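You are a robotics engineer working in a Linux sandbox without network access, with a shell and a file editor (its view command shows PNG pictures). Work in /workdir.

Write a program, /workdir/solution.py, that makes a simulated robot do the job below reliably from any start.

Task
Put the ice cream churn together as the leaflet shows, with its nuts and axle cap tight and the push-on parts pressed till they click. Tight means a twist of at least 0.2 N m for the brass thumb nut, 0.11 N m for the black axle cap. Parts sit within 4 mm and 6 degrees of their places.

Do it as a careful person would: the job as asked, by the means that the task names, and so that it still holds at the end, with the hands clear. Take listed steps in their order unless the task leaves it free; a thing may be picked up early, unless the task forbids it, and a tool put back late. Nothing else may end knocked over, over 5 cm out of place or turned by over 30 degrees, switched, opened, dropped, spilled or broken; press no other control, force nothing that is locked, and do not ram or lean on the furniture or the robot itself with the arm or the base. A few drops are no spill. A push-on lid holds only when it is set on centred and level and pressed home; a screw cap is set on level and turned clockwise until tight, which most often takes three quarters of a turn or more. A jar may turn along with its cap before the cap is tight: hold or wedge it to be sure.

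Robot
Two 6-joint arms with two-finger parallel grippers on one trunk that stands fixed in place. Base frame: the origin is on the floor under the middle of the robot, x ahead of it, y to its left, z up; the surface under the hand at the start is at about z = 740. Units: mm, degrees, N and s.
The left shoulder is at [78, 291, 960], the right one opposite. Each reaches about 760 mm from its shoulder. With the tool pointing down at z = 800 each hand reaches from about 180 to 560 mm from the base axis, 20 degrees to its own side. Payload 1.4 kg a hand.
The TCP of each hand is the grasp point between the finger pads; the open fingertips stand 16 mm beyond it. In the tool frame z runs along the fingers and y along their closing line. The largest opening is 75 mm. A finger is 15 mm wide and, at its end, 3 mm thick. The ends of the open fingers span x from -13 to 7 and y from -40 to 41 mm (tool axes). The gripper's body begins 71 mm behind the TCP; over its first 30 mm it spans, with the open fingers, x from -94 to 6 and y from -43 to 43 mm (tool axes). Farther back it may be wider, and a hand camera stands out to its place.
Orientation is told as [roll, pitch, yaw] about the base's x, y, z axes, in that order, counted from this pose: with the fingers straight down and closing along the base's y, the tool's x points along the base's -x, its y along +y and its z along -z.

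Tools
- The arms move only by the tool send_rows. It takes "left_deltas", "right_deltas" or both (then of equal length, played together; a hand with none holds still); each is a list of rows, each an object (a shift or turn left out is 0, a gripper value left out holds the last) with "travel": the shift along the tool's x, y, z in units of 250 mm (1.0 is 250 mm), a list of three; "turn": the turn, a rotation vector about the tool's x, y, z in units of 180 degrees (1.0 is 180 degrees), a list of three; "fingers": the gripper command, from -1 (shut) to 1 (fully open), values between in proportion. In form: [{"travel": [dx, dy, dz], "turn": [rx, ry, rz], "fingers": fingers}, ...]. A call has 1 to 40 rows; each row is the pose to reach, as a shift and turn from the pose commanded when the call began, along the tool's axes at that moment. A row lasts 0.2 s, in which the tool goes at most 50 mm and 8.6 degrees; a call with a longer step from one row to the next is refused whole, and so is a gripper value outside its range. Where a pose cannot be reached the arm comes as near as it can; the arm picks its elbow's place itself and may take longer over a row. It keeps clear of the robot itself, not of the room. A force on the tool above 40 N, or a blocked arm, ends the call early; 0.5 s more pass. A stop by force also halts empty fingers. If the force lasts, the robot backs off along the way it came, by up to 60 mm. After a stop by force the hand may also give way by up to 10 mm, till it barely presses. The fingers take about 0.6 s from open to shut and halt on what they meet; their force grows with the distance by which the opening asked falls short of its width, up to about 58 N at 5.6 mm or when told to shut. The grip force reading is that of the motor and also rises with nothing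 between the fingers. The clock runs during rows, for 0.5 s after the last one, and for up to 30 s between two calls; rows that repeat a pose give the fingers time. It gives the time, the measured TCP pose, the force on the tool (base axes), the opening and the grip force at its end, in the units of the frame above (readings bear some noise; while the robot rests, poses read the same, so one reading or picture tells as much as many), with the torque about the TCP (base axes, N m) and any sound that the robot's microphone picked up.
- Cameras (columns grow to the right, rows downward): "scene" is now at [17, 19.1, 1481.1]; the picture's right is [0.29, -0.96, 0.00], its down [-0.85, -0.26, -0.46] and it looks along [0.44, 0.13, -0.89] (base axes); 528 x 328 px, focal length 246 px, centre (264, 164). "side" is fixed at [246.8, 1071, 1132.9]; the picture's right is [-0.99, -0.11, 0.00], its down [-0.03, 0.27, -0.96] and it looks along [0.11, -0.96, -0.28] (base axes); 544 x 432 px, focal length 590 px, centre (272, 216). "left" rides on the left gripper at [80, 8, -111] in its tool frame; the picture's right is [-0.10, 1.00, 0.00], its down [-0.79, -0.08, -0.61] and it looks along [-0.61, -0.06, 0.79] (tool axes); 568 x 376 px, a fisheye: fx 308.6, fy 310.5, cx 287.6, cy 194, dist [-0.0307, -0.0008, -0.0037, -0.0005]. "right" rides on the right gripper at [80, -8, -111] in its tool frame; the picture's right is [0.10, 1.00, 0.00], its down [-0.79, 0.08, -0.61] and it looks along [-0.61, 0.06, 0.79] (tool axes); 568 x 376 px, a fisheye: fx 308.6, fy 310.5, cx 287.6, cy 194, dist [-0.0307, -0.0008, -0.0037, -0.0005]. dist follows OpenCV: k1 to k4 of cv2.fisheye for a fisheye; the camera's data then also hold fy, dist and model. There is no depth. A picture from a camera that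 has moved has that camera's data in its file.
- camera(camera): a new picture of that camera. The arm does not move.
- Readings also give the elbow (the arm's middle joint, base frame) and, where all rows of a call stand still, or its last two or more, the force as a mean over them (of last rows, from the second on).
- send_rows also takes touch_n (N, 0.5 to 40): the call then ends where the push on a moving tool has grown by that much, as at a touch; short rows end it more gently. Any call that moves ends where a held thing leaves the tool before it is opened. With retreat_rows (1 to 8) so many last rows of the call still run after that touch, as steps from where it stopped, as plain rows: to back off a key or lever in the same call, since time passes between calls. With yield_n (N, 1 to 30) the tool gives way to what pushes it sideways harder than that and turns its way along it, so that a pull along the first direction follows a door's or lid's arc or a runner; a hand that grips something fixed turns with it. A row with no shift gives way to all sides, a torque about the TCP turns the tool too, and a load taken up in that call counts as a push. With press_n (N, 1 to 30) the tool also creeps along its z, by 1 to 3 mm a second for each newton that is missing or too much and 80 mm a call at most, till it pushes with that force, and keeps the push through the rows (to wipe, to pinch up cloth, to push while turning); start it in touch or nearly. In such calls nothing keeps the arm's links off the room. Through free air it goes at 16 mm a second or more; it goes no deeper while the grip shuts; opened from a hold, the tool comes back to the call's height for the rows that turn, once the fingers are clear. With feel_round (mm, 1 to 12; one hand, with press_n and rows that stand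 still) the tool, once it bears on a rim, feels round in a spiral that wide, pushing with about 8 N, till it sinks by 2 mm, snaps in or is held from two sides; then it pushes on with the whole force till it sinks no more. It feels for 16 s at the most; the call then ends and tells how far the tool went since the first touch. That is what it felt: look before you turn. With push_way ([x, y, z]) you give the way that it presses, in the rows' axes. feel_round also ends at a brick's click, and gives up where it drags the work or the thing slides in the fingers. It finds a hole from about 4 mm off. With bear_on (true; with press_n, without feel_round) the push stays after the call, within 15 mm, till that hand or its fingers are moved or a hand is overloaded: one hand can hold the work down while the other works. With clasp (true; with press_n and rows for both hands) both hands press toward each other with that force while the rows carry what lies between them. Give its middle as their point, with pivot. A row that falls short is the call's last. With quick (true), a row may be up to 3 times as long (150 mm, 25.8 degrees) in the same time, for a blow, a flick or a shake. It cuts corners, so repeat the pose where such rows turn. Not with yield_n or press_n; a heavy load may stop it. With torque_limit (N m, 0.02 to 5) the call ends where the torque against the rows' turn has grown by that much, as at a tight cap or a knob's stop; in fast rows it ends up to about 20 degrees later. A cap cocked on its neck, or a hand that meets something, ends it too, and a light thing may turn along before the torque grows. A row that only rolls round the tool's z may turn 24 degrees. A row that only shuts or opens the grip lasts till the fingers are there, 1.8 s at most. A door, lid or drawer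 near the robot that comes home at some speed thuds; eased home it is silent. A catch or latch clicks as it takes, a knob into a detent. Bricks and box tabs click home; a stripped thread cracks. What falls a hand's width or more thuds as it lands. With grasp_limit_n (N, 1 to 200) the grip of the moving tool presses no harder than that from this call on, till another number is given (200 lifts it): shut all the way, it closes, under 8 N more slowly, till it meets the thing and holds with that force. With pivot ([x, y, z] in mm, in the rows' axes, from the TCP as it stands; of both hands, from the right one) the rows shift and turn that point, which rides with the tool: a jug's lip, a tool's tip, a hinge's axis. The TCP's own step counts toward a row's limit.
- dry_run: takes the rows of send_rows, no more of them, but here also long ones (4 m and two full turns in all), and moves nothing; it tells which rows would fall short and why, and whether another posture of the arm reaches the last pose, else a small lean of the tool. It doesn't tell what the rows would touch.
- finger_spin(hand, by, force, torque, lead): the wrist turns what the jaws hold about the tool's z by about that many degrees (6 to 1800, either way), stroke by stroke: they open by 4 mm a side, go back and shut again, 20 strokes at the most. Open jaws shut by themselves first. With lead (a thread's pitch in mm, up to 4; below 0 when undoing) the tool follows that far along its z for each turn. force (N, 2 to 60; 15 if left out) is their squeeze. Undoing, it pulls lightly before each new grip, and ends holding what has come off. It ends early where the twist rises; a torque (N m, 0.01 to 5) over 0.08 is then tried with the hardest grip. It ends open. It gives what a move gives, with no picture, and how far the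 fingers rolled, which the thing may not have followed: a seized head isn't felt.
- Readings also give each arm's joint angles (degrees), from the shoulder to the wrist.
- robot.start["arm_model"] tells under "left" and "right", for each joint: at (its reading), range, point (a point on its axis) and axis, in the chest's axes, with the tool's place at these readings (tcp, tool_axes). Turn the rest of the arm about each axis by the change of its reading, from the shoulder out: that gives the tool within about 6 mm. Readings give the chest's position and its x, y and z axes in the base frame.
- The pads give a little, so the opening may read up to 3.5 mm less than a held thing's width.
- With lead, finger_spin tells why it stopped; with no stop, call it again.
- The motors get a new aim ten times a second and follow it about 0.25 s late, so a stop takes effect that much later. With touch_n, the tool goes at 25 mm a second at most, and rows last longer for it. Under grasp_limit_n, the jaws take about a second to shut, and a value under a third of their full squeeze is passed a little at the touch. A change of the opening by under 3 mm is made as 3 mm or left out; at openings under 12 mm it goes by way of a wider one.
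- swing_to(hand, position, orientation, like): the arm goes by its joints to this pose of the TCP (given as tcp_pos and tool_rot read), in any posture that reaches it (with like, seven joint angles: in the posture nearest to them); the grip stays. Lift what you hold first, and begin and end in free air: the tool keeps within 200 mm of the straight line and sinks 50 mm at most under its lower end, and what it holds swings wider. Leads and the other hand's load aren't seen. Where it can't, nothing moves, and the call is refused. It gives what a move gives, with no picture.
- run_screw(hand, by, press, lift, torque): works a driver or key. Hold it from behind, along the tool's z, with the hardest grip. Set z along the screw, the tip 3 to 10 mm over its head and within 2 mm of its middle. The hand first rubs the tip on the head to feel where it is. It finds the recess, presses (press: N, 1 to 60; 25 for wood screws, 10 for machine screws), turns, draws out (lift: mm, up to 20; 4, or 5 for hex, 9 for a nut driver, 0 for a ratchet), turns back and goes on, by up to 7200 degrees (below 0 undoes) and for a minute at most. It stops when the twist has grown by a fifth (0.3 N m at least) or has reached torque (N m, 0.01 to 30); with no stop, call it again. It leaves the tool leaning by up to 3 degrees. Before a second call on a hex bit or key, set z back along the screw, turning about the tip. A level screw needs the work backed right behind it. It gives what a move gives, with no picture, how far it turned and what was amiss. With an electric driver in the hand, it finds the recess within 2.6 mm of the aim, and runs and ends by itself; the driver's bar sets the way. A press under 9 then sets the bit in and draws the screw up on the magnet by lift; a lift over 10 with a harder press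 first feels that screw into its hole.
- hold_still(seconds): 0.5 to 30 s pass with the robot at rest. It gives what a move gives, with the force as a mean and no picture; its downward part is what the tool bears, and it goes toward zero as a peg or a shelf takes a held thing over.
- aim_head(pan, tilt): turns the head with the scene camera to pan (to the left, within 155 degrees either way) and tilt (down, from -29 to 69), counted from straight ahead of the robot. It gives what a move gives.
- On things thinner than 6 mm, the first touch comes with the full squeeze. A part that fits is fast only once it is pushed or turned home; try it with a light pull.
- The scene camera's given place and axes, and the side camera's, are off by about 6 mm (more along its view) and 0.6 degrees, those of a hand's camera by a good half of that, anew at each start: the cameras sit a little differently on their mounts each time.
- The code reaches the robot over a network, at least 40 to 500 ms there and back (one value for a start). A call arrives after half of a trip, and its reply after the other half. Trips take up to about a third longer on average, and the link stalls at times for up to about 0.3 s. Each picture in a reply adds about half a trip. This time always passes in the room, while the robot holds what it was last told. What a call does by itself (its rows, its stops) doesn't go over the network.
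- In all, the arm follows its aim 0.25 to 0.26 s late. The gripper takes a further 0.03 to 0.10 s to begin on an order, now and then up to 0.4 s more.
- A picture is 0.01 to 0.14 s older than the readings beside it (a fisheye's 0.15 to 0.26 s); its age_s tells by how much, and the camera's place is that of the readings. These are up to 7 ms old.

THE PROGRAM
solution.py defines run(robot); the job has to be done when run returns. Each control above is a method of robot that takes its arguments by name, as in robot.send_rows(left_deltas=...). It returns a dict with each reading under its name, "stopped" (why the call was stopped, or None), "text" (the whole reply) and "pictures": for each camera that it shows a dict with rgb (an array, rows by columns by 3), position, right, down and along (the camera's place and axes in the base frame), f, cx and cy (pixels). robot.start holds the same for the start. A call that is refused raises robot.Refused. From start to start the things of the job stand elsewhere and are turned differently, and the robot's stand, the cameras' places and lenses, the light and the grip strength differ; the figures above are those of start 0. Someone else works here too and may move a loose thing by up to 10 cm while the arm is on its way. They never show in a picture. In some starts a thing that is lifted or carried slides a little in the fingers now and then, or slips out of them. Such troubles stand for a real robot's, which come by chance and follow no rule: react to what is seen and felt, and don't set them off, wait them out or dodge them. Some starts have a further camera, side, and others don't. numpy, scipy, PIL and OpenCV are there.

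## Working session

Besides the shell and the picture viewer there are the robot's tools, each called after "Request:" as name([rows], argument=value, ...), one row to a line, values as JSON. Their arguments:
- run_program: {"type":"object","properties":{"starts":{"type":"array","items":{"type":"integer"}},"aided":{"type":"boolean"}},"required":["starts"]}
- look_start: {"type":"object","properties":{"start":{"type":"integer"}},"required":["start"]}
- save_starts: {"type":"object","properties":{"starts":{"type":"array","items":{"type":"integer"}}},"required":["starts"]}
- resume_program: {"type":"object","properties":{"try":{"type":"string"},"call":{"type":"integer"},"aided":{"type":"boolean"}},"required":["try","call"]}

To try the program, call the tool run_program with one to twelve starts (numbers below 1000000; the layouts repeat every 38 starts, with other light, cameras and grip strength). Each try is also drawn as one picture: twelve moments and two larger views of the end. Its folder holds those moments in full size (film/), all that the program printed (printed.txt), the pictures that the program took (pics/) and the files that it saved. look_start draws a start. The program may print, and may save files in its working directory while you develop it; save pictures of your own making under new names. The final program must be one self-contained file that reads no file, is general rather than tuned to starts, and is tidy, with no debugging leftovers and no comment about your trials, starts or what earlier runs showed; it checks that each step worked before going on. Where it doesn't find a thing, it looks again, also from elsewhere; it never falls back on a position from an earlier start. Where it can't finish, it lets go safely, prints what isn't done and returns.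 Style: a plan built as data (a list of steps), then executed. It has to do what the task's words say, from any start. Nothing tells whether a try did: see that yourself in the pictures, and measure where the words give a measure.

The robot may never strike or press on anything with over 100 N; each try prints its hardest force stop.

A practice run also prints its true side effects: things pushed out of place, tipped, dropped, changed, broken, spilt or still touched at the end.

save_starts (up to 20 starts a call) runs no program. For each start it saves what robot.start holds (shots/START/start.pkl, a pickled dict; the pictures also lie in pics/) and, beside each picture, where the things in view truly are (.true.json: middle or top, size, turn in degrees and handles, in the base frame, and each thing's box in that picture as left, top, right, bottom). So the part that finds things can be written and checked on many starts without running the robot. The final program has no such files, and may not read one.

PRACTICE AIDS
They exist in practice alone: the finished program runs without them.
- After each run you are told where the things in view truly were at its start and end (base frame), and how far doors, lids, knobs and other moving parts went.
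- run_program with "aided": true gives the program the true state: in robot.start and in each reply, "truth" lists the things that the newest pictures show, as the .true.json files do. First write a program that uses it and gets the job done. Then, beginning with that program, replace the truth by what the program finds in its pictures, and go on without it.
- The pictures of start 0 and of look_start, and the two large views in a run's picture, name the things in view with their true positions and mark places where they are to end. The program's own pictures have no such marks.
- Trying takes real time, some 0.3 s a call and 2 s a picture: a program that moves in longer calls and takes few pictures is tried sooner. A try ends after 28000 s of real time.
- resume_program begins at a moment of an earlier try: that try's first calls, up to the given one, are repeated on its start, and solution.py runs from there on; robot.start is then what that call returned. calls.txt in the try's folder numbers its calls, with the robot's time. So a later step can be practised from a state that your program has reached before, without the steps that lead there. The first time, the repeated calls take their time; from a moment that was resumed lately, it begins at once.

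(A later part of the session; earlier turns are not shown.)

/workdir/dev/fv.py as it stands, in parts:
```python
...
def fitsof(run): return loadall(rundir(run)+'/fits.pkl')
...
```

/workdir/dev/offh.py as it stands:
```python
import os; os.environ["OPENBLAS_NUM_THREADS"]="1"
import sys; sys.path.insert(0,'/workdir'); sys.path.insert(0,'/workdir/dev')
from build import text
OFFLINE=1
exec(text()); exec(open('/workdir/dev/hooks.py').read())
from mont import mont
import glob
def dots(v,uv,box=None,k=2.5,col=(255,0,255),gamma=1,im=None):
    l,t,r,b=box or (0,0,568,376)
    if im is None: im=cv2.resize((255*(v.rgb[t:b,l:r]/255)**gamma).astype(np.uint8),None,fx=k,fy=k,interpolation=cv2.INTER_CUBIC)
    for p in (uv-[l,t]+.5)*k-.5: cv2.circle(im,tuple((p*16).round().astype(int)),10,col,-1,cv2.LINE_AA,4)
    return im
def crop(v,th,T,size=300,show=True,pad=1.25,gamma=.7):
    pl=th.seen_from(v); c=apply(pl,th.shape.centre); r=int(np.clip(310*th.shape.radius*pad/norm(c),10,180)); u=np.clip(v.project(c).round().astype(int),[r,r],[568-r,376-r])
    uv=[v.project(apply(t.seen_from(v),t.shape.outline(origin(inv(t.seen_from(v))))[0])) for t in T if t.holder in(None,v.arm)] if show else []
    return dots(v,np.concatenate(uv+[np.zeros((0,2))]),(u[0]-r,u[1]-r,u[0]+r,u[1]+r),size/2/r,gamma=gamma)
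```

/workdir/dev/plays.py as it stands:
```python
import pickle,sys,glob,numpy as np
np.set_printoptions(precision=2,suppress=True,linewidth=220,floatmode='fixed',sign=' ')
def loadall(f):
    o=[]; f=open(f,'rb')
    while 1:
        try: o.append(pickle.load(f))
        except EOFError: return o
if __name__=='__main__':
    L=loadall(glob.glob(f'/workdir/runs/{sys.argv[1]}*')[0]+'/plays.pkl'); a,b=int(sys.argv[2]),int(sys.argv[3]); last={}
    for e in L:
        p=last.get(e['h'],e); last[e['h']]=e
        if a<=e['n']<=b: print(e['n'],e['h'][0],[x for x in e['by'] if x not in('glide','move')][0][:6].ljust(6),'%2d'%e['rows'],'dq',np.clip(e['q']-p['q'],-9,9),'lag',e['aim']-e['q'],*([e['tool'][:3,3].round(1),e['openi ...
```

Request:
run_program(starts=[4,7,22,27,30,34,2,3,10,13,28,31], aided=true)

```text
start 4: the program ran to its end; ended at 2106 s after 1127 calls; force stops 0; side effects: none; picture: runs/035_start4/film.png
truly, at the start (base frame, mm): wooden churn pail middle [525.0, 164.0, 815.0], turned -7.0 degrees; cream can middle [624.0, 487.0, 798.0], turned -92.0 degrees; white dasher middle [778.0, 451.0, 809.0], turned 123.0 degrees; can lid middle [569.0, 359.0, 759.0], turned -9.0 degrees; green gear bridge middle [434.0, 473.0, 777.0], turned 174.0 degrees; large yellow gear middle [526.0, -39.0, 762.0], turned 103.0 degrees; brass thumb nut middle [455.0, -188.0, 755.0], turned 172.0 degrees; brass thumb nut middle [458.0, -38.0, 755.0], turned 131.0 degrees; small orange gear middle [438.0, -250.0, 753.0], turned 85.0 degrees; clear gear cover middle [530.0, -161.0, 757.0], turned -77.0 degrees; green crank middle [587.0, -68.0, 760.0], turned 13.0 degrees; black axle cap middle [447.0, -92.0, 756.0], turned -124.0 degrees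; red crank grip middle [647.0, -10.0, 759.0], turned -45.0 degrees; grey can board middle [532.0, 430.0, 747.0], turned -92.0 degrees; blue gear board middle [545.0, -126.0, 745.0], turned -77.0 degrees
truly, at the end (base frame, mm): wooden churn pail middle [434.0, 111.0, 815.0], turned 36.0 degrees; cream can middle [433.0, 111.0, 800.0], turned -160.0 degrees; white dasher middle [432.0, 110.0, 823.0], turned 111.0 degrees; can lid middle [433.0, 111.0, 855.0], turned -49.0 degrees; green gear bridge middle [433.0, 111.0, 895.0], turned -144.0 degrees; large yellow gear middle [404.0, 90.0, 896.0], turned 45.0 degrees; brass thumb nut middle [506.0, 164.0, 885.0], turned -107.0 degrees; brass thumb nut middle [361.0, 58.0, 885.0], turned 121.0 degrees; small orange gear middle [432.0, 110.0, 887.0], turned 123.0 degrees; clear gear cover middle [415.0, 98.0, 888.0], turned -144.0 degrees; green crank middle [387.0, 113.0, 910.0], turned -143.0 degrees; black axle cap middle [404.0, 90.0, 919.0], turned -171.0 degrees; red crank grip middle [367.0, 139.0, 927.0], turned 115.0 degrees; grey can board middle [532.0, 430.0, 747.0], turned -92.0 degrees
The churn is put together.

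start 7: the program ran to its end; ended at 2073 s after 1034 calls; force stops 0; side effects: none; picture: runs/035_start7/film.png
truly, at the start (base frame, mm): wooden churn pail middle [370.0, 183.0, 815.0], turned -79.0 degrees; cream can middle [535.0, 554.0, 798.0], turned -108.0 degrees; white dasher middle [507.0, 427.0, 817.0], turned 140.0 degrees; can lid middle [423.0, 527.0, 759.0], turned -108.0 degrees; green gear bridge middle [325.0, 597.0, 780.0], turned 73.0 degrees; large yellow gear middle [372.0, -86.0, 762.0], turned -95.0 degrees; brass thumb nut middle [236.0, 0.0, 747.0], turned -5.0 degrees; brass thumb nut middle [303.0, -40.0, 755.0], turned -140.0 degrees; small orange gear middle [283.0, -245.0, 753.0], turned -147.0 degrees; clear gear cover middle [366.0, -185.0, 757.0], turned -95.0 degrees; green crank middle [450.0, -114.0, 760.0], turned -5.0 degrees; black axle cap middle [441.0, -220.0, 756.0], turned -95.0 degrees; red crank grip middle [526.0, -122.0, 761.0], turned 174.0 degrees; grey can board middle [431.0, 525.0, 747.0], turned -108.0 degrees; blue gear board middle [391.0, -156.0, 745.0], turned -95.0 degrees
truly, at the end (base frame, mm): wooden churn pail middle [310.0, 125.0, 815.0], turned -114.0 degrees; cream can middle [309.0, 126.0, 800.0], turned -120.0 degrees; white dasher middle [308.0, 126.0, 823.0], turned 95.0 degrees; can lid middle [309.0, 126.0, 855.0], turned 142.0 degrees; green gear bridge middle [309.0, 125.0, 895.0], turned -114.0 degrees; large yellow gear middle [294.0, 92.0, 896.0], turned -110.0 degrees; brass thumb nut middle [274.0, 43.0, 885.0], turned -95.0 degrees; brass thumb nut middle [346.0, 208.0, 885.0], turned -153.0 degrees; small orange gear middle [308.0, 126.0, 887.0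], turned -18.0 degrees; clear gear cover middle [300.0, 105.0, 888.0], turned -114.0 degrees; green crank middle [268.0, 104.0, 910.0], turned -115.0 degrees; black axle cap middle [294.0, 92.0, 919.0], turned -70.0 degrees; red crank grip middle [239.0, 118.0, 927.0], turned -107.0 degrees; grey can board middle [431.0, 525.0, 747.0], turned -108.0 degrees; blue gear board middle [391.0, -156.0, 745.0], turned -95.0 degrees
The churn is put together.

start 22: the program ran to its end; ended at 2786 s after 1253 calls; force stops 0; side effects: churn grip is still touched; picture: runs/035_start22/film.png
truly, at the start (base frame, mm): wooden churn pail middle [488.0, 20.0, 815.0], turned 19.0 degrees; cream can middle [692.0, 381.0, 790.0], turned -27.0 degrees; white dasher middle [510.0, 207.0, 817.0], turned -90.0 degrees; can lid middle [412.0, 267.0, 759.0], turned -90.0 degrees; green gear bridge middle [320.0, 266.0, 780.0], turned -90.0 degrees; large yellow gear middle [343.0, -316.0, 762.0], turned -96.0 degrees; brass thumb nut middle [345.0, -232.0, 755.0], turned -84.0 degrees; brass thumb nut middle [310.0, -175.0, 750.0], turned 117.0 degrees; small orange gear middle [503.0, -373.0, 753.0], turned 30.0 degrees; clear gear cover middle [433.0, -325.0, 757.0], turned -84.0 degrees; green crank middle [502.0, -240.0, 760.0], turned 6.0 degrees; black axle cap middle [508.0, -313.0, 756.0], turned 164.0 degrees; red crank grip middle [668.0, -163.0, 751.0], turned 1.0 degrees; blue gear board middle [452.0, -292.0, 745.0], turned -84.0 degrees; grey can board middle [420.0, 267.0, 747.0], turned -90.0 degrees
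truly, at the end (base frame, mm): wooden churn pail middle [383.0, 0.0, 817.0], turned 18.0 degrees; cream can middle [383.0, 2.0, 802.0], turned -129.0 degrees; white dasher middle [383.0, 1.0, 825.0], turned -103.0 degrees; can lid middle [383.0, 0.0, 857.0], turned -159.0 degrees; green gear bridge middle [384.0, -3.0, 896.0], turned 17.0 degrees; large yellow gear middle [418.0, 7.0, 898.0], turned -140.0 degrees; brass thumb nut middle [470.0, 25.0, 887.0], turned -150.0 degrees; brass thumb nut middle [298.0, -30.0, 887.0], turned -39.0 degrees; small orange gear middle [384.0, -2.0, 889.0], turned -73.0 degrees; clear gear cover middle [405.0, 4.0, 889.0], turned 17.0 degrees; green crank middle [421.0, -22.0, 911.0], turned 5.0 degrees; black axle cap middle [419.0, 7.0, 920.0], turned -168.0 degrees; red crank grip middle [423.0, -56.0, 928.0], turned -32.0 degrees; blue gear board middle [452.0, -291.0, 745.0], turned -84.0 degrees; grey can board middle [420.0, 267.0, 747.0], turned -90.0 degrees; churn leaflet middle [813.0, 14.0, 873.0], turned -90.0 degrees
bridge: the left arm was stopped: stopped in row 10 (left hand): the held thing left the tool; the commanded pose is now the measured one
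g.pose @ thing.frame) @ thing.expected @ thing.frame)
  File "solution.py", line 92, in untwist
    return np.concatenate([origin(t), turn_vector(t[..., :3, :3])], -1)
                                      ~~~~~~~~~~~^^^^^^^^^^^^^^^^
  File "solution.py", line 28, in turn_vector
    flat = Rotation.from_matrix(matrix.reshape(-1, 3, 3)).as_rotvec(degrees=True)
           ~~~~~~~~~~~~~~~~~~~~^^^^^^^^^^^^^^^^^^^^^^^^^^
  File "scipy/spatial/transform/_rotation.pyx", line 1143, in scipy.spatial.transform._rotation.Rotation.from_matrix
ValueError: Non-positive determinant (left-handed or null coordinate frame) in rotation matrix 0: [[ 8.22 -2.33  0.02]
 [-2.33  0.66 -0.01]
 [ 0.02 -0.01  0.  ]].

start 27: the program ran to its end; ended at 2149 s after 1049 calls; force stops 0; side effects: none; picture: runs/035_start27/film.png
truly, at the start (base frame, mm): wooden churn pail middle [561.0, -55.0, 815.0], turned -168.0 degrees; cream can middle [567.0, 337.0, 798.0], turned -92.0 degrees; white dasher middle [756.0, 241.0, 809.0], turned 66.0 degrees; can lid middle [466.0, 281.0, 759.0], turned -92.0 degrees; green gear bridge middle [374.0, 284.0, 780.0], turned -92.0 degrees; large yellow gear middle [419.0, -203.0, 762.0], turned -155.0 degrees; brass thumb nut middle [330.0, -249.0, 747.0], turned 158.0 degrees; brass thumb nut middle [584.0, -454.0, 750.0], turned 99.0 degrees; small orange gear middle [369.0, -393.0, 753.0], turned -40.0 degrees; clear gear cover middle [463.0, -336.0, 757.0], turned -98.0 degrees; green crank middle [551.0, -271.0, 760.0], turned -8.0 degrees; black axle cap middle [454.0, -407.0, 756.0], turned 177.0 degrees; red crank grip middle [610.0, -298.0, 760.0], turned -172.0 degrees; grey can board middle [474.0, 281.0, 747.0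], turned -92.0 degrees; blue gear board middle [490.0, -309.0, 745.0], turned -98.0 degrees
truly, at the end (base frame, mm): wooden churn pail middle [420.0, -36.0, 815.0], turned 178.0 degrees; cream can middle [420.0, -35.0, 800.0], turned -140.0 degrees; white dasher middle [420.0, -36.0, 823.0], turned 76.0 degrees; can lid middle [420.0, -35.0, 855.0], turned -107.0 degrees; green gear bridge middle [421.0, -36.0, 895.0], turned 178.0 degrees; large yellow gear middle [385.0, -35.0, 896.0], turned 71.0 degrees; brass thumb nut middle [510.0, -39.0, 885.0], turned -56.0 degrees; brass thumb nut middle [330.0, -32.0, 885.0], turned 134.0 degrees; small orange gear middle [420.0, -36.0, 887.0], turned -22.0 degrees; clear gear cover middle [399.0, -35.0, 888.0], turned 178.0 degrees; green crank middle [386.0, -6.0, 910.0], turned 178.0 degrees; black axle cap middle [385.0, -35.0, 919.0], turned -116.0 degrees; red crank grip middle [387.0, 26.0, 927.0], turned 141.0 degrees; grey can board middle [474.0, 281.0, 747.0], turned -92.0 degrees; blue gear board middle [490.0, -308.0, 745.0], turned -98.0 degrees
The churn is put together.

start 30: the program ran to its end; ended at 1808 s after 991 calls; force stops 0; side effects: none; picture: runs/035_start30/film.png
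truly, at the start (base frame, mm): wooden churn pail middle [495.0, 209.0, 815.0], turned -91.0 degrees; cream can middle [476.0, 590.0, 798.0], turned -93.0 degrees; white dasher middle [534.0, 393.0, 809.0], turned 94.0 degrees; can lid middle [375.0, 536.0, 759.0], turned -93.0 degrees; green gear bridge middle [283.0, 541.0, 780.0], turned -93.0 degrees; large yellow gear middle [357.0, -8.0, 762.0], turned -80.0 degrees; brass thumb nut middle [241.0, -146.0, 750.0], turned 94.0 degrees; brass thumb nut middle [363.0, 57.0, 750.0], turned 78.0 degrees; small orange gear middle [256.0, -52.0, 753.0], turned -94.0 degrees; clear gear cover middle [319.0, -149.0, 757.0], turned 110.0 degrees; green crank middle [439.0, -15.0, 760.0], turned 10.0 degrees; black axle cap middle [294.0, -24.0, 756.0], turned -89.0 degrees; red crank grip middle [504.0, 102.0, 752.0], turned 76.0 degrees; blue gear board middle [393.0, -71.0, 745.0], turned -80.0 degrees; grey can board middle [383.0, 535.0, 747.0], turned -93.0 degrees
truly, at the end (base frame, mm): wooden churn pail middle [305.0, 168.0, 815.0], turned -111.0 degrees; cream can middle [305.0, 167.0, 800.0], turned -72.0 degrees; white dasher middle [303.0, 167.0, 823.0], turned -51.0 degrees; can lid middle [303.0, 167.0, 855.0], turned -161.0 degrees; green gear bridge middle [304.0, 168.0, 895.0], turned 68.0 degrees; large yellow gear middle [317.0, 201.0, 896.0], turned -130.0 degrees; brass thumb nut middle [272.0, 85.0, 885.0], turned 76.0 degrees; brass thumb nut middle [338.0, 252.0, 885.0], turned -124.0 degrees; small orange gear middle [303.0, 167.0, 887.0], turned 117.0 degrees; clear gear cover middle [312.0, 188.0, 888.0], turned 68.0 degrees; green crank middle [343.0, 190.0, 910.0], turned 67.0 degrees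; black axle cap middle [317.0, 201.0, 919.0], turned -60.0 degrees; red crank grip middle [373.0, 177.0, 927.0], turned -41.0 degrees; grey can board middle [383.0, 535.0, 747.0], turned -93.0 degrees
grip: the left arm was stopped: out of reach
The churn is put together.

start 34: the program ran to its end; ended at 2120 s after 1081 calls; force stops 0; side effects: churn keeper is still touched; churn grip is still touched; picture: runs/035_start34/film.png
truly, at the start (base frame, mm): wooden churn pail middle [569.0, -9.0, 815.0], turned -116.0 degrees; cream can middle [637.0, 351.0, 798.0], turned -104.0 degrees; white dasher middle [614.0, 211.0, 818.0], turned -136.0 degrees; can lid middle [527.0, 316.0, 759.0], turned -104.0 degrees; green gear bridge middle [388.0, 289.0, 778.0], turned -94.0 degrees; large yellow gear middle [424.0, -231.0, 762.0], turned 32.0 degrees; brass thumb nut middle [343.0, -200.0, 755.0], turned 147.0 degrees; brass thumb nut middle [531.0, -382.0, 755.0], turned 97.0 degrees; small orange gear middle [385.0, -385.0, 753.0], turned -63.0 degrees; clear gear cover middle [456.0, -326.0, 757.0], turned -83.0 degrees; green crank middle [363.0, -291.0, 760.0], turned 8.0 degrees; black axle cap middle [521.0, -334.0, 756.0], turned -83.0 degrees; red crank grip middle [734.0, -247.0, 751.0], turned -114.0 degrees; blue gear board middle [474.0, -292.0, 745.0], turned -83.0 degrees
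truly, at the end (base frame, mm): wooden churn pail middle [379.0, 0.0, 815.0], turned -117.0 degrees; cream can middle [379.0, 1.0, 800.0], turned -135.0 degrees; white dasher middle [379.0, 0.0, 823.0], turned -177.0 degrees; can lid middle [378.0, 0.0, 855.0], turned -97.0 degrees; green gear bridge middle [379.0, 1.0, 895.0], turned 62.0 degrees; large yellow gear middle [396.0, 33.0, 896.0], turned 25.0 degrees; brass thumb nut middle [420.0, 80.0, 885.0], turned 81.0 degrees; brass thumb nut middle [338.0, -80.0, 885.0], turned 138.0 degrees; small orange gear middle [379.0, 0.0, 887.0], turned -41.0 degrees; clear gear cover middle [389.0, 20.0, 888.0], turned 62.0 degrees; green crank middle [421.0, 19.0, 910.0], turned 62.0 degrees; black axle cap middle [396.0, 33.0, 919.0], turned 169.0 degrees; red crank grip middle [410.0, 28.0, 934.0], turned 64.0 degrees; grey can board middle [535.0, 314.0, 747.0], turned -104.0 degrees; blue gear board middle [474.0, -292.0, 745.0], turned -83.0 degrees
grip: the fingers did not get to the grip

    off = untwist(inv(thing.pose @ thing.frame) @ thing.expected @ thing.frame)
  File "solution.py", line 92, in untwist
    return np.concatenate([origin(t), turn_vector(t[..., :3, :3])], -1)
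                                      ~~~~~~~~~~~^^^^^^^^^^^^^^^^
  File "solution.py", line 28, in turn_vector
    flat = Rotation.from_matrix(matrix.reshape(-1, 3, 3)).as_rotvec(degrees=True)
           ~~~~~~~~~~~~~~~~~~~~^^^^^^^^^^^^^^^^^^^^^^^^^^
  File "scipy/spatial/transform/_rotation.pyx", line 1143, in scipy.spatial.transform._rotation.Rotation.from_matrix
ValueError: Non-positive determinant (left-handed or null coordinate frame) in rotation matrix 0: [[0. 0. 0.]
 [0. 0. 0.]
 [0. 0. 0.]].

start 2: the program ran to its end; ended at 2446 s after 1321 calls; force stops 0; side effects: none; picture: runs/035_start2/film.png
truly, at the start (base frame, mm): wooden churn pail middle [449.0, 106.0, 815.0], turned -16.0 degrees; cream can middle [545.0, 486.0, 798.0], turned -85.0 degrees; white dasher middle [610.0, 276.0, 809.0], turned -115.0 degrees; can lid middle [442.0, 477.0, 759.0], turned 3.0 degrees; green gear bridge middle [361.0, 411.0, 780.0], turned -85.0 degrees; large yellow gear middle [420.0, -107.0, 762.0], turned -90.0 degrees; brass thumb nut middle [313.0, -104.0, 755.0], turned 140.0 degrees; brass thumb nut middle [419.0, -44.0, 750.0], turned 21.0 degrees; small orange gear middle [328.0, -278.0, 753.0], turned -111.0 degrees; clear gear cover middle [423.0, -206.0, 757.0], turned -90.0 degrees; green crank middle [500.0, -128.0, 760.0], turned 0.0 degrees; black axle cap middle [349.0, -229.0, 756.0], turned -85.0 degrees; red crank grip middle [511.0, -231.0, 760.0], turned -108.0 degrees; blue gear board middle [445.0, -175.0, 745.0], turned -90.0 degrees; grey can board middle [461.0, 419.0, 747.0], turned -85.0 degrees
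truly, at the end (base frame, mm): wooden churn pail middle [327.0, 60.0, 815.0], turned -20.0 degrees; cream can middle [327.0, 60.0, 800.0], turned -146.0 degrees; white dasher middle [327.0, 60.0, 823.0], turned -5.0 degrees; can lid middle [327.0, 60.0, 855.0], turned -112.0 degrees; green gear bridge middle [326.0, 60.0, 895.0], turned 159.0 degrees; large yellow gear middle [293.0, 73.0, 896.0], turned -68.0 degrees; brass thumb nut middle [243.0, 91.0, 885.0], turned -26.0 degrees; brass thumb nut middle [412.0, 29.0, 885.0], turned 16.0 degrees; small orange gear middle [327.0, 60.0, 887.0], turned 136.0 degrees; clear gear cover middle [306.0, 68.0, 888.0], turned 159.0 degrees; green crank middle [303.0, 100.0, 910.0], turned 160.0 degrees; black axle cap middle [292.0, 73.0, 919.0], turned 68.0 degrees; red crank grip middle [313.0, 130.0, 927.0], turned 65.0 degrees; grey can board middle [461.0, 419.0, 747.0], turned -85.0 degrees; blue gear board middle [445.0, -175.0, 745.0], turned -90.0 degrees
The churn is put together.

start 3: the program ran to its end; ended at 2049 s after 1037 calls; force stops 0; side effects: none; picture: runs/035_start3/film.png
truly, at the start (base frame, mm): wooden churn pail middle [520.0, 18.0, 815.0], turned 21.0 degrees; cream can middle [522.0, 391.0, 798.0], turned -90.0 degrees; white dasher middle [683.0, 308.0, 809.0], turned 73.0 degrees; can lid middle [406.0, 285.0, 759.0], turned 93.0 degrees; green gear bridge middle [289.0, 232.0, 776.0], turned -81.0 degrees; large yellow gear middle [379.0, -186.0, 762.0], turned -33.0 degrees; brass thumb nut middle [285.0, -306.0, 750.0], turned -108.0 degrees; brass thumb nut middle [456.0, -176.0, 755.0], turned -76.0 degrees; small orange gear middle [324.0, -244.0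, 753.0], turned 10.0 degrees; clear gear cover middle [423.0, -306.0, 757.0], turned -90.0 degrees; green crank middle [500.0, -261.0, 760.0], turned -12.0 degrees; black axle cap middle [504.0, -351.0, 756.0], turned -109.0 degrees; red crank grip middle [527.0, -139.0, 756.0], turned 61.0 degrees; blue gear board middle [445.0, -275.0, 745.0], turned -90.0 degrees; grey can board middle [432.0, 331.0, 747.0], turned -90.0 degrees
truly, at the end (base frame, mm): wooden churn pail middle [393.0, -6.0, 815.0], turned 19.0 degrees; cream can middle [393.0, -6.0, 800.0], turned -126.0 degrees; white dasher middle [392.0, -7.0, 823.0], turned -11.0 degrees; can lid middle [392.0, -7.0, 855.0], turned 100.0 degrees; green gear bridge middle [393.0, -7.0, 895.0], turned -161.0 degrees; large yellow gear middle [359.0, -19.0, 896.0], turned 178.0 degrees; brass thumb nut middle [308.0, -36.0, 885.0], turned 173.0 degrees; brass thumb nut middle [478.0, 23.0, 885.0], turned -22.0 degrees; small orange gear middle [392.0, -7.0, 887.0], turned -88.0 degrees; clear gear cover middle [372.0, -14.0, 888.0], turned -161.0 degrees; green crank middle [354.0, 9.0, 910.0], turned -170.0 degrees; black axle cap middle [504.0, -351.0, 756.0], turned -109.0 degrees; red crank grip middle [527.0, -138.0, 756.0], turned 60.0 degrees; grey can board middle [432.0, 331.0, 747.0], turned -90.0 degrees; blue gear board middle [445.0, -275.0, 745.0], turned -90.0 degrees
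lid: the left arm was stopped: stopped in row 6 (left hand): the held thing left the tool; the commanded pose is now the measured one
nut: the left arm was stopped: stopped in row 1 (left hand): the held thing left the tool; the commanded pose is now the measured one
small gear: the right arm was stopped: stopped in row 6 (right hand): the held thing left the tool; the commanded pose is now the measured one
cap: the cap is nowhere to be seen
cap: the pail is nowhere to be seen
cap: the pail is nowhere to be seen
cap: the pail is nowhere to be seen
cap: the pail is nowhere to be seen
cap: the pail is nowhere to be seen
Stopped: the cap could not be fitted. Not done: cap, grip.

start 10: the program ran to its end; ended at 2627 s after 1178 calls; force stops 0; side effects: churn grip is still touched; picture: runs/035_start10/film.png
truly, at the start (base frame, mm): wooden churn pail middle [484.0, 45.0, 815.0], turned -40.0 degrees; cream can middle [485.0, 445.0, 798.0], turned -90.0 degrees; white dasher middle [584.0, 442.0, 809.0], turned 92.0 degrees; can lid middle [329.0, 394.0, 759.0], turned 31.0 degrees; green gear bridge middle [264.0, 72.0, 765.0], turned 123.0 degrees; large yellow gear middle [386.0, -132.0, 762.0], turned 9.0 degrees; brass thumb nut middle [250.0, -94.0, 750.0], turned 99.0 degrees; brass thumb nut middle [295.0, -220.0, 755.0], turned -90.0 degrees; small orange gear middle [282.0, -318.0, 753.0], turned 19.0 degrees; clear gear cover middle [373.0, -256.0, 757.0], turned -90.0 degrees; green crank middle [450.0, -178.0, 760.0], turned 0.0 degrees; black axle cap middle [449.0, -262.0, 756.0], turned -45.0 degrees; red crank grip middle [584.0, -177.0, 752.0], turned -89.0 degrees; blue gear board middle [395.0, -225.0, 745.0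], turned -90.0 degrees; grey can board middle [395.0, 385.0, 747.0], turned -90.0 degrees
truly, at the end (base frame, mm): wooden churn pail middle [451.0, 27.0, 815.0], turned 24.0 degrees; cream can middle [451.0, 27.0, 800.0], turned -130.0 degrees; white dasher middle [450.0, 27.0, 823.0], turned 54.0 degrees; can lid middle [450.0, 27.0, 855.0], turned 22.0 degrees; green gear bridge middle [452.0, 28.0, 895.0], turned -156.0 degrees; large yellow gear middle [419.0, 13.0, 896.0], turned -2.0 degrees; brass thumb nut middle [534.0, 63.0, 885.0], turned -92.0 degrees; brass thumb nut middle [369.0, -10.0, 885.0], turned 45.0 degrees; small orange gear middle [450.0, 27.0, 887.0], turned -4.0 degrees; clear gear cover middle [432.0, 19.0, 888.0], turned -156.0 degrees; green crank middle [406.0, 39.0, 910.0], turned -154.0 degrees; black axle cap middle [419.0, 13.0, 919.0], turned 164.0 degrees; red crank grip middle [414.0, 12.0, 989.0], turned -176.0 degrees; blue gear board middle [395.0, -225.0, 745.0], turned -90.0 degrees; grey can board middle [395.0, 385.0, 747.0], turned -90.0 degrees; churn leaflet middle [730.0, 80.0, 873.0], turned -90.0 degrees
grip: the churn is not where it was
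n.py", line 2152, in free_hands
    set_aside(room, arm)
    ~~~~~~~~~^^^^^^^^^^^
  File "solution.py", line 1818, in set_aside
    return put_down(room, arm, ends.reshape(-1, 4, 4))
  File "solution.py", line 1803, in put_down
    end = ends[easiest(room, arm, ends, 22)]
               ~~~~~~~^^^^^^^^^^^^^^^^^^^^^
  File "solution.py", line 1795, in easiest
    if ease.max() <= 0:
       ~~~~~~~~^^
    return umr_maximum(a, axis, None, out, keepdims, initial, where)
ValueError: zero-size array to reduction operation maximum which has no identity

start 13: the program ran to its end; ended at 2414 s after 1224 calls; force stops 0; side effects: none; picture: runs/035_start13/film.png
truly, at the start (base frame, mm): wooden churn pail middle [497.0, 196.0, 815.0], turned 142.0 degrees; cream can middle [551.0, 578.0, 798.0], turned -84.0 degrees; white dasher middle [564.0, 459.0, 817.0], turned -84.0 degrees; can lid middle [460.0, 508.0, 759.0], turned -84.0 degrees; green gear bridge middle [317.0, 535.0, 776.0], turned 70.0 degrees; large yellow gear middle [424.0, -49.0, 762.0], turned -93.0 degrees; brass thumb nut middle [285.0, -100.0, 750.0], turned -45.0 degrees; brass thumb nut middle [346.0, -108.0, 755.0], turned -93.0 degrees; small orange gear middle [342.0, -31.0, 753.0], turned -48.0 degrees; clear gear cover middle [422.0, -148.0, 757.0], turned -93.0 degrees; green crank middle [503.0, -51.0, 760.0], turned 30.0 degrees; black axle cap middle [494.0, -193.0, 756.0], turned 50.0 degrees; red crank grip middle [543.0, -216.0, 760.0], turned 105.0 degrees; grey can board middle [468.0, 508.0, 747.0], turned -84.0 degrees; blue gear board middle [446.0, -118.0, 745.0], turned -93.0 degrees
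truly, at the end (base frame, mm): wooden churn pail middle [334.0, 97.0, 815.0], turned 77.0 degrees; cream can middle [334.0, 98.0, 800.0], turned 158.0 degrees; white dasher middle [334.0, 99.0, 823.0], turned -147.0 degrees; can lid middle [333.0, 99.0, 855.0], turned 24.0 degrees; green gear bridge middle [333.0, 97.0, 895.0], turned -103.0 degrees; large yellow gear middle [325.0, 62.0, 896.0], turned 128.0 degrees; brass thumb nut middle [314.0, 10.0, 885.0], turned 111.0 degrees; brass thumb nut middle [354.0, 185.0, 885.0], turned -78.0 degrees; small orange gear middle [334.0, 99.0, 887.0], turned 153.0 degrees; clear gear cover middle [328.0, 76.0, 888.0], turned -103.0 degrees; green crank middle [296.0, 63.0, 910.0], turned -93.0 degrees; black axle cap middle [325.0, 62.0, 919.0], turned 116.0 degrees; red crank grip middle [326.0, -154.0, 767.0], turned -47.0 degrees; blue gear board middle [446.0, -118.0, 745.0], turned -93.0 degrees; grey can board middle [468.0, 508.0, 747.0], turned -84.0 degrees
lid: the lid has moved
grip: a pose is out of reach
grip: no hand can take the grip to its place
ed @ thing.frame)
  File "solution.py", line 92, in untwist
    return np.concatenate([origin(t), turn_vector(t[..., :3, :3])], -1)
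                                      ~~~~~~~~~~~^^^^^^^^^^^^^^^^
  File "solution.py", line 28, in turn_vector
    flat = Rotation.from_matrix(matrix.reshape(-1, 3, 3)).as_rotvec(degrees=True)
           ~~~~~~~~~~~~~~~~~~~~^^^^^^^^^^^^^^^^^^^^^^^^^^
  File "scipy/spatial/transform/_rotation.pyx", line 1143, in scipy.spatial.transform._rotation.Rotation.from_matrix
ValueError: Non-positive determinant (left-handed or null coordinate frame) in rotation matrix 0: [[ 1.42e+35 -2.64e+19  2.24e+31]
 [-2.64e+19  1.15e+04 -4.16e+15]
 [ 2.24e+31 -4.16e+15  3.53e+27]].

start 28: the program ran to its end; ended at 2051 s after 1167 calls; force stops 0; side effects: churn nut1 on the floor; picture: runs/035_start28/film.png
truly, at the start (base frame, mm): wooden churn pail middle [459.0, 252.0, 815.0], turned -121.0 degrees; cream can middle [650.0, 469.0, 790.0], turned -144.0 degrees; white dasher middle [486.0, 478.0, 817.0], turned -88.0 degrees; can lid middle [386.0, 534.0, 759.0], turned -88.0 degrees; green gear bridge middle [447.0, 652.0, 776.0], turned 11.0 degrees; large yellow gear middle [338.0, -12.0, 762.0], turned -84.0 degrees; brass thumb nut middle [237.0, 43.0, 747.0], turned -98.0 degrees; brass thumb nut middle [244.0, -77.0, 755.0], turned -176.0 degrees; small orange gear middle [260.0, -133.0, 753.0], turned -149.0 degrees; clear gear cover middle [352.0, -110.0, 757.0], turned -84.0 degrees; green crank middle [430.0, -13.0, 760.0], turned -73.0 degrees; black axle cap middle [416.0, -78.0, 756.0], turned -120.0 degrees; red crank grip middle [588.0, 14.0, 751.0], turned 148.0 degrees; blue gear board middle [370.0, -77.0, 745.0], turned -84.0 degrees; grey can board middle [394.0, 535.0, 747.0], turned -88.0 degrees
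truly, at the end (base frame, mm): wooden churn pail middle [368.0, 155.0, 815.0], turned -119.0 degrees; cream can middle [368.0, 156.0, 800.0], turned 101.0 degrees; white dasher middle [367.0, 155.0, 823.0], turned -29.0 degrees; can lid middle [367.0, 156.0, 855.0], turned 15.0 degrees; green gear bridge middle [368.0, 156.0, 895.0], turned 60.0 degrees; large yellow gear middle [338.0, -12.0, 762.0], turned -84.0 degrees; brass thumb nut middle [9.0, 209.0, 7.0], turned 175.0 degrees; brass thumb nut middle [413.0, 234.0, 885.0], turned -130.0 degrees; small orange gear middle [260.0, -133.0, 753.0], turned -149.0 degrees; clear gear cover middle [352.0, -110.0, 757.0], turned -84.0 degrees; green crank middle [430.0, -13.0, 760.0], turned -73.0 degrees; black axle cap middle [416.0, -78.0, 756.0], turned -120.0 degrees; red crank grip middle [588.0, 14.0, 751.0], turned 148.0 degrees; grey can board middle [394.0, 535.0, 747.0], turned -88.0 degrees
can: the left arm was stopped: stopped in row 5 (left hand): the held thing left the tool; the commanded pose is now the measured one
dasher: the dasher has slipped
nut: the left arm was stopped: stopped in row 6 (left hand): the held thing left the tool; the commanded pose is now the measured one
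nut: the nut is nowhere to be seen
nut: the nut is nowhere to be seen
nut: the nut is nowhere to be seen
nut: the nut is nowhere to be seen
nut: the nut is nowhere to be seen
Stopped: the nut could not be fitted. Not done: nut, small gear, large gear, cover, crank, cap, grip.

start 31: the program ran to its end; ended at 2045 s after 1069 calls; force stops 0; side effects: none; picture: runs/035_start31/film.png
truly, at the start (base frame, mm): wooden churn pail middle [540.0, 35.0, 815.0], turned 38.0 degrees; cream can middle [567.0, 429.0, 798.0], turned -84.0 degrees; white dasher middle [607.0, 287.0, 817.0], turned -41.0 degrees; can lid middle [476.0, 359.0, 759.0], turned -84.0 degrees; green gear bridge middle [385.0, 349.0, 780.0], turned -84.0 degrees; large yellow gear middle [396.0, -198.0, 762.0], turned -25.0 degrees; brass thumb nut middle [336.0, -294.0, 750.0], turned 169.0 degrees; brass thumb nut middle [489.0, -198.0, 755.0], turned -44.0 degrees; small orange gear middle [396.0, -333.0, 753.0], turned -93.0 degrees; clear gear cover middle [475.0, -302.0, 757.0], turned -93.0 degrees; green crank middle [556.0, -229.0, 760.0], turned -3.0 degrees; black axle cap middle [538.0, -361.0, 756.0], turned -27.0 degrees; red crank grip middle [701.0, -146.0, 751.0], turned -99.0 degrees; blue gear board middle [499.0, -273.0, 745.0], turned -93.0 degrees; grey can board middle [484.0, 360.0, 747.0], turned -84.0 degrees
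truly, at the end (base frame, mm): wooden churn pail middle [376.0, 9.0, 815.0], turned 37.0 degrees; cream can middle [375.0, 9.0, 800.0], turned -143.0 degrees; white dasher middle [375.0, 7.0, 823.0], turned -99.0 degrees; can lid middle [374.0, 8.0, 855.0], turned 173.0 degrees; green gear bridge middle [375.0, 9.0, 895.0], turned -143.0 degrees; large yellow gear middle [347.0, -13.0, 896.0], turned -171.0 degrees; brass thumb nut middle [305.0, -45.0, 885.0], turned -63.0 degrees; brass thumb nut middle [448.0, 63.0, 885.0], turned -65.0 degrees; small orange gear middle [375.0, 7.0, 887.0], turned -77.0 degrees; clear gear cover middle [358.0, -4.0, 888.0], turned -143.0 degrees; green crank middle [328.0, 9.0, 910.0], turned -140.0 degrees; black axle cap middle [347.0, -13.0, 919.0], turned 35.0 degrees; red crank grip middle [307.0, 34.0, 927.0], turned 140.0 degrees; grey can board middle [484.0, 360.0, 747.0], turned -84.0 degrees; blue gear board middle [499.0, -273.0, 745.0], turned -93.0 degrees
The churn is put together.
```

```bash
cd /workdir && cat dev/lg.sh; for s in 22 34 3 10 13 28 30 2; do echo "--- $s"; grep -n "==\|trouble" runs/035_start$s/log.txt | cut -c1-170 | tail -14; done
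```

```text
#!/bin/bash
# lg.sh RUN_START FROM TO [extra grep -v pattern]
awk -v a=$2 -v b=$3 '$1>=a && $1<=b' /workdir/runs/${1/_/_start}/log.txt | grep -v -E "${4:-search |stroke|bear |lower|  follow}" | sed -e "s/\['.*'persist', /[/" | cut -c1-${W:-175}
--- 22
174: 568  1239 == 5 nut cpu 57
181: 586  1279 == fit nut cpu 58
203: 734  1598 == 6 small gear cpu 61
210: 752  1640 == fit small gear cpu 61
220: 793  1732 == 7 large gear cpu 63
227: 809  1763 == fit large gear cpu 64
239: 837  1825 == 8 cover cpu 66
246: 852  1858 == fit cover cpu 67
258: 889  1934 == 9 crank cpu 69
265: 905  1969 == fit crank cpu 70
276: 930  2025 == 10 cap cpu 73
290:1013  2187 == fit cap cpu 76
316:1174  2540 == 11 grip cpu 82
332:1217  2679 == fit grip cpu 122
--- 34
166: 620  1123 == 6 small gear cpu 47
173: 633  1146 == fit small gear cpu 47
184: 658  1190 == 7 large gear cpu 49
191: 674  1216 == fit large gear cpu 49
203: 699  1262 == 8 cover cpu 52
210: 714  1291 == fit cover cpu 52
224: 753  1363 == 9 crank cpu 54
232: 768  1386 == fit crank cpu 55
243: 791  1429 == 10 cap cpu 57
250: 808  1462 == fit cap cpu 58
270: 930  1693 == 11 grip cpu 62
275: 949  1758 !! trouble the fingers did not get to the grip ['persist', 'carry_out', 'fetch', 'pick', 'take_hold']
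279: 959  1777 == 11 grip cpu 90
296:1008  1881 == fit grip cpu 108
--- 3
218: 734  1477 == 7 large gear cpu 57
225: 750  1507 == fit large gear cpu 58
237: 779  1564 == 8 cover cpu 60
244: 794  1589 == fit cover cpu 60
256: 820  1635 == 9 crank cpu 62
263: 836  1666 == fit crank cpu 63
276: 859  1711 == 10 cap cpu 65
292: 932  1835 !! trouble the cap is nowhere to be seen ['_run_code', '<module>', 'run', 'run', 'persist', 'carry_out', 'fetch']
295: 952  1874 !! trouble the pail is nowhere to be seen ['<module>', 'run', 'run', 'persist', 'recover', 'inspect_churn']
298: 973  1919 !! trouble the pail is nowhere to be seen ['<module>', 'run', 'run', 'persist', 'recover', 'inspect_churn']
301: 993  1960 !! trouble the pail is nowhere to be seen ['<module>', 'run', 'run', 'persist', 'recover', 'inspect_churn']
304:1013  2001 !! trouble the pail is nowhere to be seen ['<module>', 'run', 'run', 'persist', 'recover', 'inspect_churn']
307:1034  2042 !! trouble the pail is nowhere to be seen ['<module>', 'run', 'run', 'persist', 'recover', 'inspect_churn']
308:1034  2042 !! trouble the cap could not be fitted ['_run_module_as_main', '_run_code', '<module>', 'run', 'run', 'persist']
--- 10
148: 508  1090 == fit nut cpu 47
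176: 661  1433 == 6 small gear cpu 51
183: 680  1474 == fit small gear cpu 51
195: 724  1573 == 7 large gear cpu 53
215: 808  1729 == fit large gear cpu 60
227: 836  1789 == 8 cover cpu 62
235: 852  1824 == fit cover cpu 63
249: 898  1923 == 9 crank cpu 66
256: 914  1956 == fit crank cpu 67
267: 940  2010 == 10 cap cpu 69
274: 958  2052 == fit cap cpu 70
294:1069  2296 == 11 grip cpu 74
310:1116  2412 == fit grip cpu 92
316:1176  2620 !! trouble the churn is not where it was ['carry_out', 'run', 'entries', 'poke', 'align']
--- 13
206: 728  1399 == fit small gear cpu 62
216: 762  1474 == 7 large gear cpu 64
223: 780  1507 == fit large gear cpu 64
235: 810  1566 == 8 cover cpu 66
242: 825  1594 == fit cover cpu 67
256: 889  1721 == 9 crank cpu 70
263: 905  1752 == fit crank cpu 71
275: 933  1810 == 10 cap cpu 73
282: 950  1846 == fit cap cpu 74
300:1061  2062 == 11 grip cpu 78
324:1136  2224 == fit grip cpu 91
329:1164  2303 !! trouble a pose is out of reach ['run', 'entries', 'poke', 'settle', 'move', 'lead', 'glide']
334:1180  2336 == 11 grip cpu 93
361:1216  2398 !! trouble no hand can take the grip to its place ['_run_code', '<module>', 'run', 'run', 'persist', 'carry_out', 'fetch']
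--- 28
243: 723  1284 == 5 nut cpu 88
250: 739  1313 == fit nut cpu 89
253: 742  1317 !! trouble the left arm was stopped: stopped in row 6 (left hand): the held thing left the tool; the commanded pose is now the measured one ['approach', 'g
257: 754  1338 == 5 nut cpu 90
282: 827  1452 !! trouble the nut is nowhere to be seen ['_run_code', '<module>', 'run', 'run', 'persist', 'carry_out', 'fetch']
286: 836  1476 == 5 nut cpu 103
311: 913  1602 !! trouble the nut is nowhere to be seen ['_run_code', '<module>', 'run', 'run', 'persist', 'carry_out', 'fetch']
315: 922  1628 == 5 nut cpu 117
340: 996  1750 !! trouble the nut is nowhere to be seen ['_run_code', '<module>', 'run', 'run', 'persist', 'carry_out', 'fetch']
344:1005  1772 == 5 nut cpu 128
369:1080  1892 !! trouble the nut is nowhere to be seen ['_run_code', '<module>', 'run', 'run', 'persist', 'carry_out', 'fetch']
373:1088  1914 == 5 nut cpu 141
398:1164  2036 !! trouble the nut is nowhere to be seen ['_run_code', '<module>', 'run', 'run', 'persist', 'carry_out', 'fetch']
399:1164  2036 !! trouble the nut could not be fitted ['_run_module_as_main', '_run_code', '<module>', 'run', 'run', 'persist']
--- 30
166: 604  1096 == 6 small gear cpu 48
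173: 620  1123 == fit small gear cpu 49
183: 644  1167 == 7 large gear cpu 50
190: 659  1193 == fit large gear cpu 51
202: 688  1243 == 8 cover cpu 53
209: 704  1271 == fit cover cpu 53
222: 740  1331 == 9 crank cpu 56
229: 759  1364 == fit crank cpu 57
240: 781  1401 == 10 cap cpu 59
247: 798  1432 == fit cap cpu 59
266: 906  1619 == 11 grip cpu 63
282: 947  1720 == fit grip cpu 91
295: 976  1778 !! trouble the left arm was stopped: out of reach ['seek_out', 'look_at', 'go', 'move', 'lead', 'glide', '_logplay', 'play']
299: 984  1791 == 11 grip cpu 95
--- 2
273: 781  1424 == 5 nut cpu 120
280: 796  1452 == fit nut cpu 121
303: 940  1712 == 6 small gear cpu 124
310: 959  1750 == fit small gear cpu 125
320: 984  1797 == 7 large gear cpu 127
327:1001  1829 == fit large gear cpu 127
339:1030  1888 == 8 cover cpu 130
346:1045  1913 == fit cover cpu 130
357:1073  1966 == 9 crank cpu 133
364:1089  1997 == fit crank cpu 133
376:1112  2042 == 10 cap cpu 136
383:1129  2074 == fit cap cpu 136
402:1243  2277 == 11 grip cpu 140
417:1288  2380 == fit grip cpu 163
```

```bash
cd /workdir && python3 - <<'E'
import sys; sys.path.insert(0,'dev')
from fv import *
for s in (3,10,13,22,34,2,4):
    o=[]
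    for f in fitsof(f'035_{s}'):
        if f['by']=='locate_churn':
            o.append('%d:%.0e'%(f['views'][-1]['n'],max(abs(t['pose'][:3,:3].T@t['pose'][:3,:3]-np.eye(3)).max() for t in f['things'])))
    print(s,*o[-5:])
E
dev/lg.sh 035_28 723 760 "stroke|bear |lower"; echo; dev/lg.sh 035_13 1061 1224; echo; dev/lg.sh 035_30 947 991
```

```text
3 779:2e-01 820:5e-01 820:9e-01 859:1e+00 859:1e+00
10 898:1e-02 940:5e-02 940:1e-01 1069:4e-01 1069:8e-01
13 933:1e-01 1061:3e-01 1061:2e+00 1180:4e+11 1180:1e+35
22 889:7e-03 930:2e-02 930:7e-02 1174:2e-01 1174:5e-01
34 791:2e-02 930:5e-02 930:1e-01 959:4e-01 959:8e-01
2 1112:1e-02 1243:4e-02 1243:1e-01 1320:8e+00 1320:2e+02
4 919:2e-02 1048:5e-02 1048:2e-01 1126:1e+01 1126:4e+03
 723  1284  churn 0.58 pail (366.1 156.0 815.7 y61 t0.2 m0.62) T(368 155 815 y-119 t0) nut (409.8 234.5 887.8 y60 t0.0 m0.60) T(413 234 885 y-130 t0)
 723  1284 == 5 nut cpu 88
 723  1284  plan left cost 2.0 hold (0, 0, 9) tilt 0 direct
 729  1298    search nut 0.36 [235.  44. 749.] 
 729  1298  inspect nut (234.8 44.3 749.4 y-1 t1.7 m0.49) T(237 43 747 y-98 t0)
 729  1298  plan left cost 1.9 hold (0, 0, 9) tilt 5 direct
 737  1310  hold nut (234.8 44.2 749.4 y-1 t1.2 m0.49) T(237 43 748 y-98 t0) lock 0.44 off [-1.35  0.82  0.71] 25.6
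 739  1313  picked [-1.2 -0.   0.8  0.6 -1.   0.1] far 0.3 m 0.30
 739  1313 == fit nut cpu 89
 740  1315       said ['heard: thud', 'stopped in row 6 (left hand): the held thing left the tool; the commanded pose is now the measured one']
 741  1316       said ['heard: thud, thud']
 742  1317 !! trouble the left arm was stopped: stopped in row 6 (left hand): the held thing left the tool; the commanded pose is now the measured one ['approach', 'go', 'move
 742  1317  recover
 743  1320  release nut (263.4 48.2 887.2 y-25 t5.1 m0.30) T(413 234 885 y-130 t0)
 754  1338  churn 0.53 pail (366.4 156.5 815.8 y61 t0.0 m0.57) T(368 155 815 y-119 t0)
 754  1338 == 5 nut cpu 90
 754  1338  plan left cost 2.2 hold (0, 0, 13) tilt 5 direct
 760  1346    search nut 0.01 [236.  45. 747.] 
 760  1346    search nut 0.03 [274.  44. 759.] lying

1061  2062  churn 0.38 pail (334.7 97.9 813.5 y77 t0.3 m0.36) T(334 97 815 y77 t0) cap (325.0 62.6 919.1 y-102 t0.1 m0.29) T(325 62 919 y116 t0)
1061  2062 == 11 grip cpu 78
1061  2062  plan right cost 5.5 hold (0, 0, 20) tilt 45 direct
1070  2081  inspect grip (537.4 -215.3 756.5 y13 t91.3 m0.51) T(540 -217 759 y-175 t88)
1070  2081  plan right cost 1.2 hold (0, 0, 20) tilt 90 relay [ 434.98 -458.5   751.99]
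1081  2112  hold grip (537.4 -215.6 756.4 y13 t91.3 m0.53) T(540 -217 759 y-176 t88) lock 0.53 off [-0.41  0.46  1.85] 22.0
1083  2115  picked [-1.4  0.2  1.3 -0.  -1.5  0.6] far -1.7 m 0.41
1088  2128  release grip (430.8 -441.0 749.6 y180 t89.5 m0.43) T(433 -433 751 y-9 t88)
1091  2133  plan right cost 5.6 hold (0, 0, 20) tilt 45 direct
1098  2145  inspect grip (431.7 -442.5 748.9 y179 t97.8 m0.39) T(434 -433 752 y-7 t88)
1098  2145  plan right cost 1.5 hold (0, 0, 20) tilt 90 relay [ 434.98 -458.5   751.99]
1109  2175  hold grip (431.7 -442.4 748.6 y179 t98.2 m0.41) T(438 -435 752 y-10 t88) lock 0.43 off [-0.06 -3.92  3.09] 22.5
1111  2178  picked [-2.1  0.1  1.4 -0.   1.7  2.5] far 0.8 m 0.31
1115  2184  release grip (427.7 -441.0 748.7 y179 t89.4 m0.38) T(431 -432 752 y-7 t87)
1118  2189  plan right cost 5.8 hold (0, 0, 20) tilt 45 direct
1125  2200  inspect grip (427.9 -440.3 751.7 y-180 t90.4 m0.40) T(430 -432 752 y-5 t88)
1125  2200  plan right cost 5.6 hold (0, 0, 20) tilt 45 direct
1134  2222  hold grip (428.0 -439.9 752.5 y-180 t89.6 m0.45) T(431 -433 751 y-11 t88) lock 0.51 off [-0.58 -0.61  0.13] 22.2
1136  2224  picked [-0.4  0.6  0.1 -0.6  4.3 -1.2] far 0.8 m 0.43
1136  2224 == fit grip cpu 91
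1139  2231  approach grip (256.2 65.3 946.2 y-139 t1.4 m0.52) T(257 63 949 y-35 t6) drift [ 1.3 -0.2 -0.7 -0.1  0.1  0.1] q [41. 27. 92. 59. 47. 92.]
1147  2251   poke aim [-0.   0.1  0. ] got [  1.8   6.  -24.9   0.3] tilt 3.8 m 0.46/0.45 T(233 56 923 y-31 t8)
1162  2300   poke aim [144.  -20.1  -4.9] got [150.2  -4.9 -22.9   0.6] tilt 4.2 m 0.34/0.45 T(84 64 926 y-30 t8)
1164  2303 !! trouble a pose is out of reach ['run', 'entries', 'poke', 'settle', 'move', 'lead', 'glide']
1164  2303  recover
1170  2318  release grip (325.3 -153.8 764.2 y-151 t2.3 m0.60) T(327 -153 768 y-47 t5)
1180  2336  churn 0.25 pail (333.7 96.9 817.3 y77 t0.4 m0.11) T(334 97 815 y77 t0)
1180  2336 == 11 grip cpu 93
1180  2336  plan none None
1186  2346  inspect grip (324.5 -156.2 766.9 y-21 t0.8 m0.44) T(326 -154 767 y-47 t0)
1186  2346  plan none None
1186  2346  plan none None
1192  2356  inspect grip (324.2 -156.2 766.8 y13 t0.3 m0.36) T(326 -154 767 y-47 t0)
1192  2356  plan none None
1192  2356  plan none None
1198  2368  inspect grip (325.0 -156.0 767.6 y-0 t0.6 m0.52) T(326 -154 767 y-47 t0)
1198  2368  plan none None
1198  2368  plan none None
1204  2380  inspect grip (324.7 -156.2 767.3 y-23 t0.7 m0.46) T(326 -154 767 y-47 t0)
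1204  2380  plan none None
1204  2380  plan none None
1210  2388  inspect grip (325.0 -156.5 767.0 y-23 t0.1 m0.52) T(326 -154 767 y-47 t0)
1210  2388  plan none None
1210  2388  plan none None
1216  2398  inspect grip (324.6 -155.9 767.7 y-23 t0.5 m0.47) T(326 -154 767 y-47 t0)
1216  2398  plan none None
1216  2398 !! trouble no hand can take the grip to its place ['carry_out', 'fetch']
1216  2398  recover
1216  2398  release None
1224  2414 Traceback (most recent call last):
1224  2414 END cpu 100

 947  1720  picked [-0.5  0.1 -0.5 -0.1 -0.6 -0.2] far 2.1 m 0.44
 947  1720 == fit grip cpu 91
 951  1732  approach grip (377.0 190.1 954.1 y4 t0.8 m0.45) T(378 189 955 y-41 t2) drift [-0.6 -0.8 -1.2  0.2  0.  -0.3] q [ -7.   8. 115.  55.  49.  84.]
 960  1748   poke aim [ 0.1 -0.   0. ] got [ -0.2   1.3 -11.2  -0.2] tilt 1.3 m 0.42/0.49 T(375 191 932 y-41 t2)
 964  1756       said ['heard: snap']
 964  1756  straighten T(345 197 910 y81 t2)
 969  1768  straightened grip (372.9 179.2 925.9 y5 t1.8 m0.45) T(373 178 927 y-41 t2)
 969  1768  release grip (372.9 179.2 925.9 y5 t1.8 m0.45) T(373 178 927 y-41 t2)
 974  1777       said ["left hand out of reach, approached as far as the arm can: row 12 (row 12: the arm would meet the robot's body; short by 7.0 mm and 4.0 degrees)"]
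 976  1778 !! trouble the left arm was stopped: out of reach ['seek_out', 'look_at', 'go', 'move', 'lead', 'glide', '_logplay', 'play']
 976  1778  recover
 976  1778  release None
 984  1791  churn 0.37 pail (302.7 169.4 814.9 y69 t0.1 m0.51) T(305 168 815 y-111 t0) grip (371.3 178.4 926.9 y5 t0.3 m0.52) T(373 177 927 y-41 t2)
 984  1791 == 11 grip cpu 95
 990  1802  churn 0.36 pail (303.2 168.7 812.0 y69 t0.4 m0.20) T(305 168 815 y-111 t0) grip (369.2 179.4 905.9 y9 t0.2 m0.10) T(373 177 927 y-41 t2)
 991  1808 END cpu 97
```

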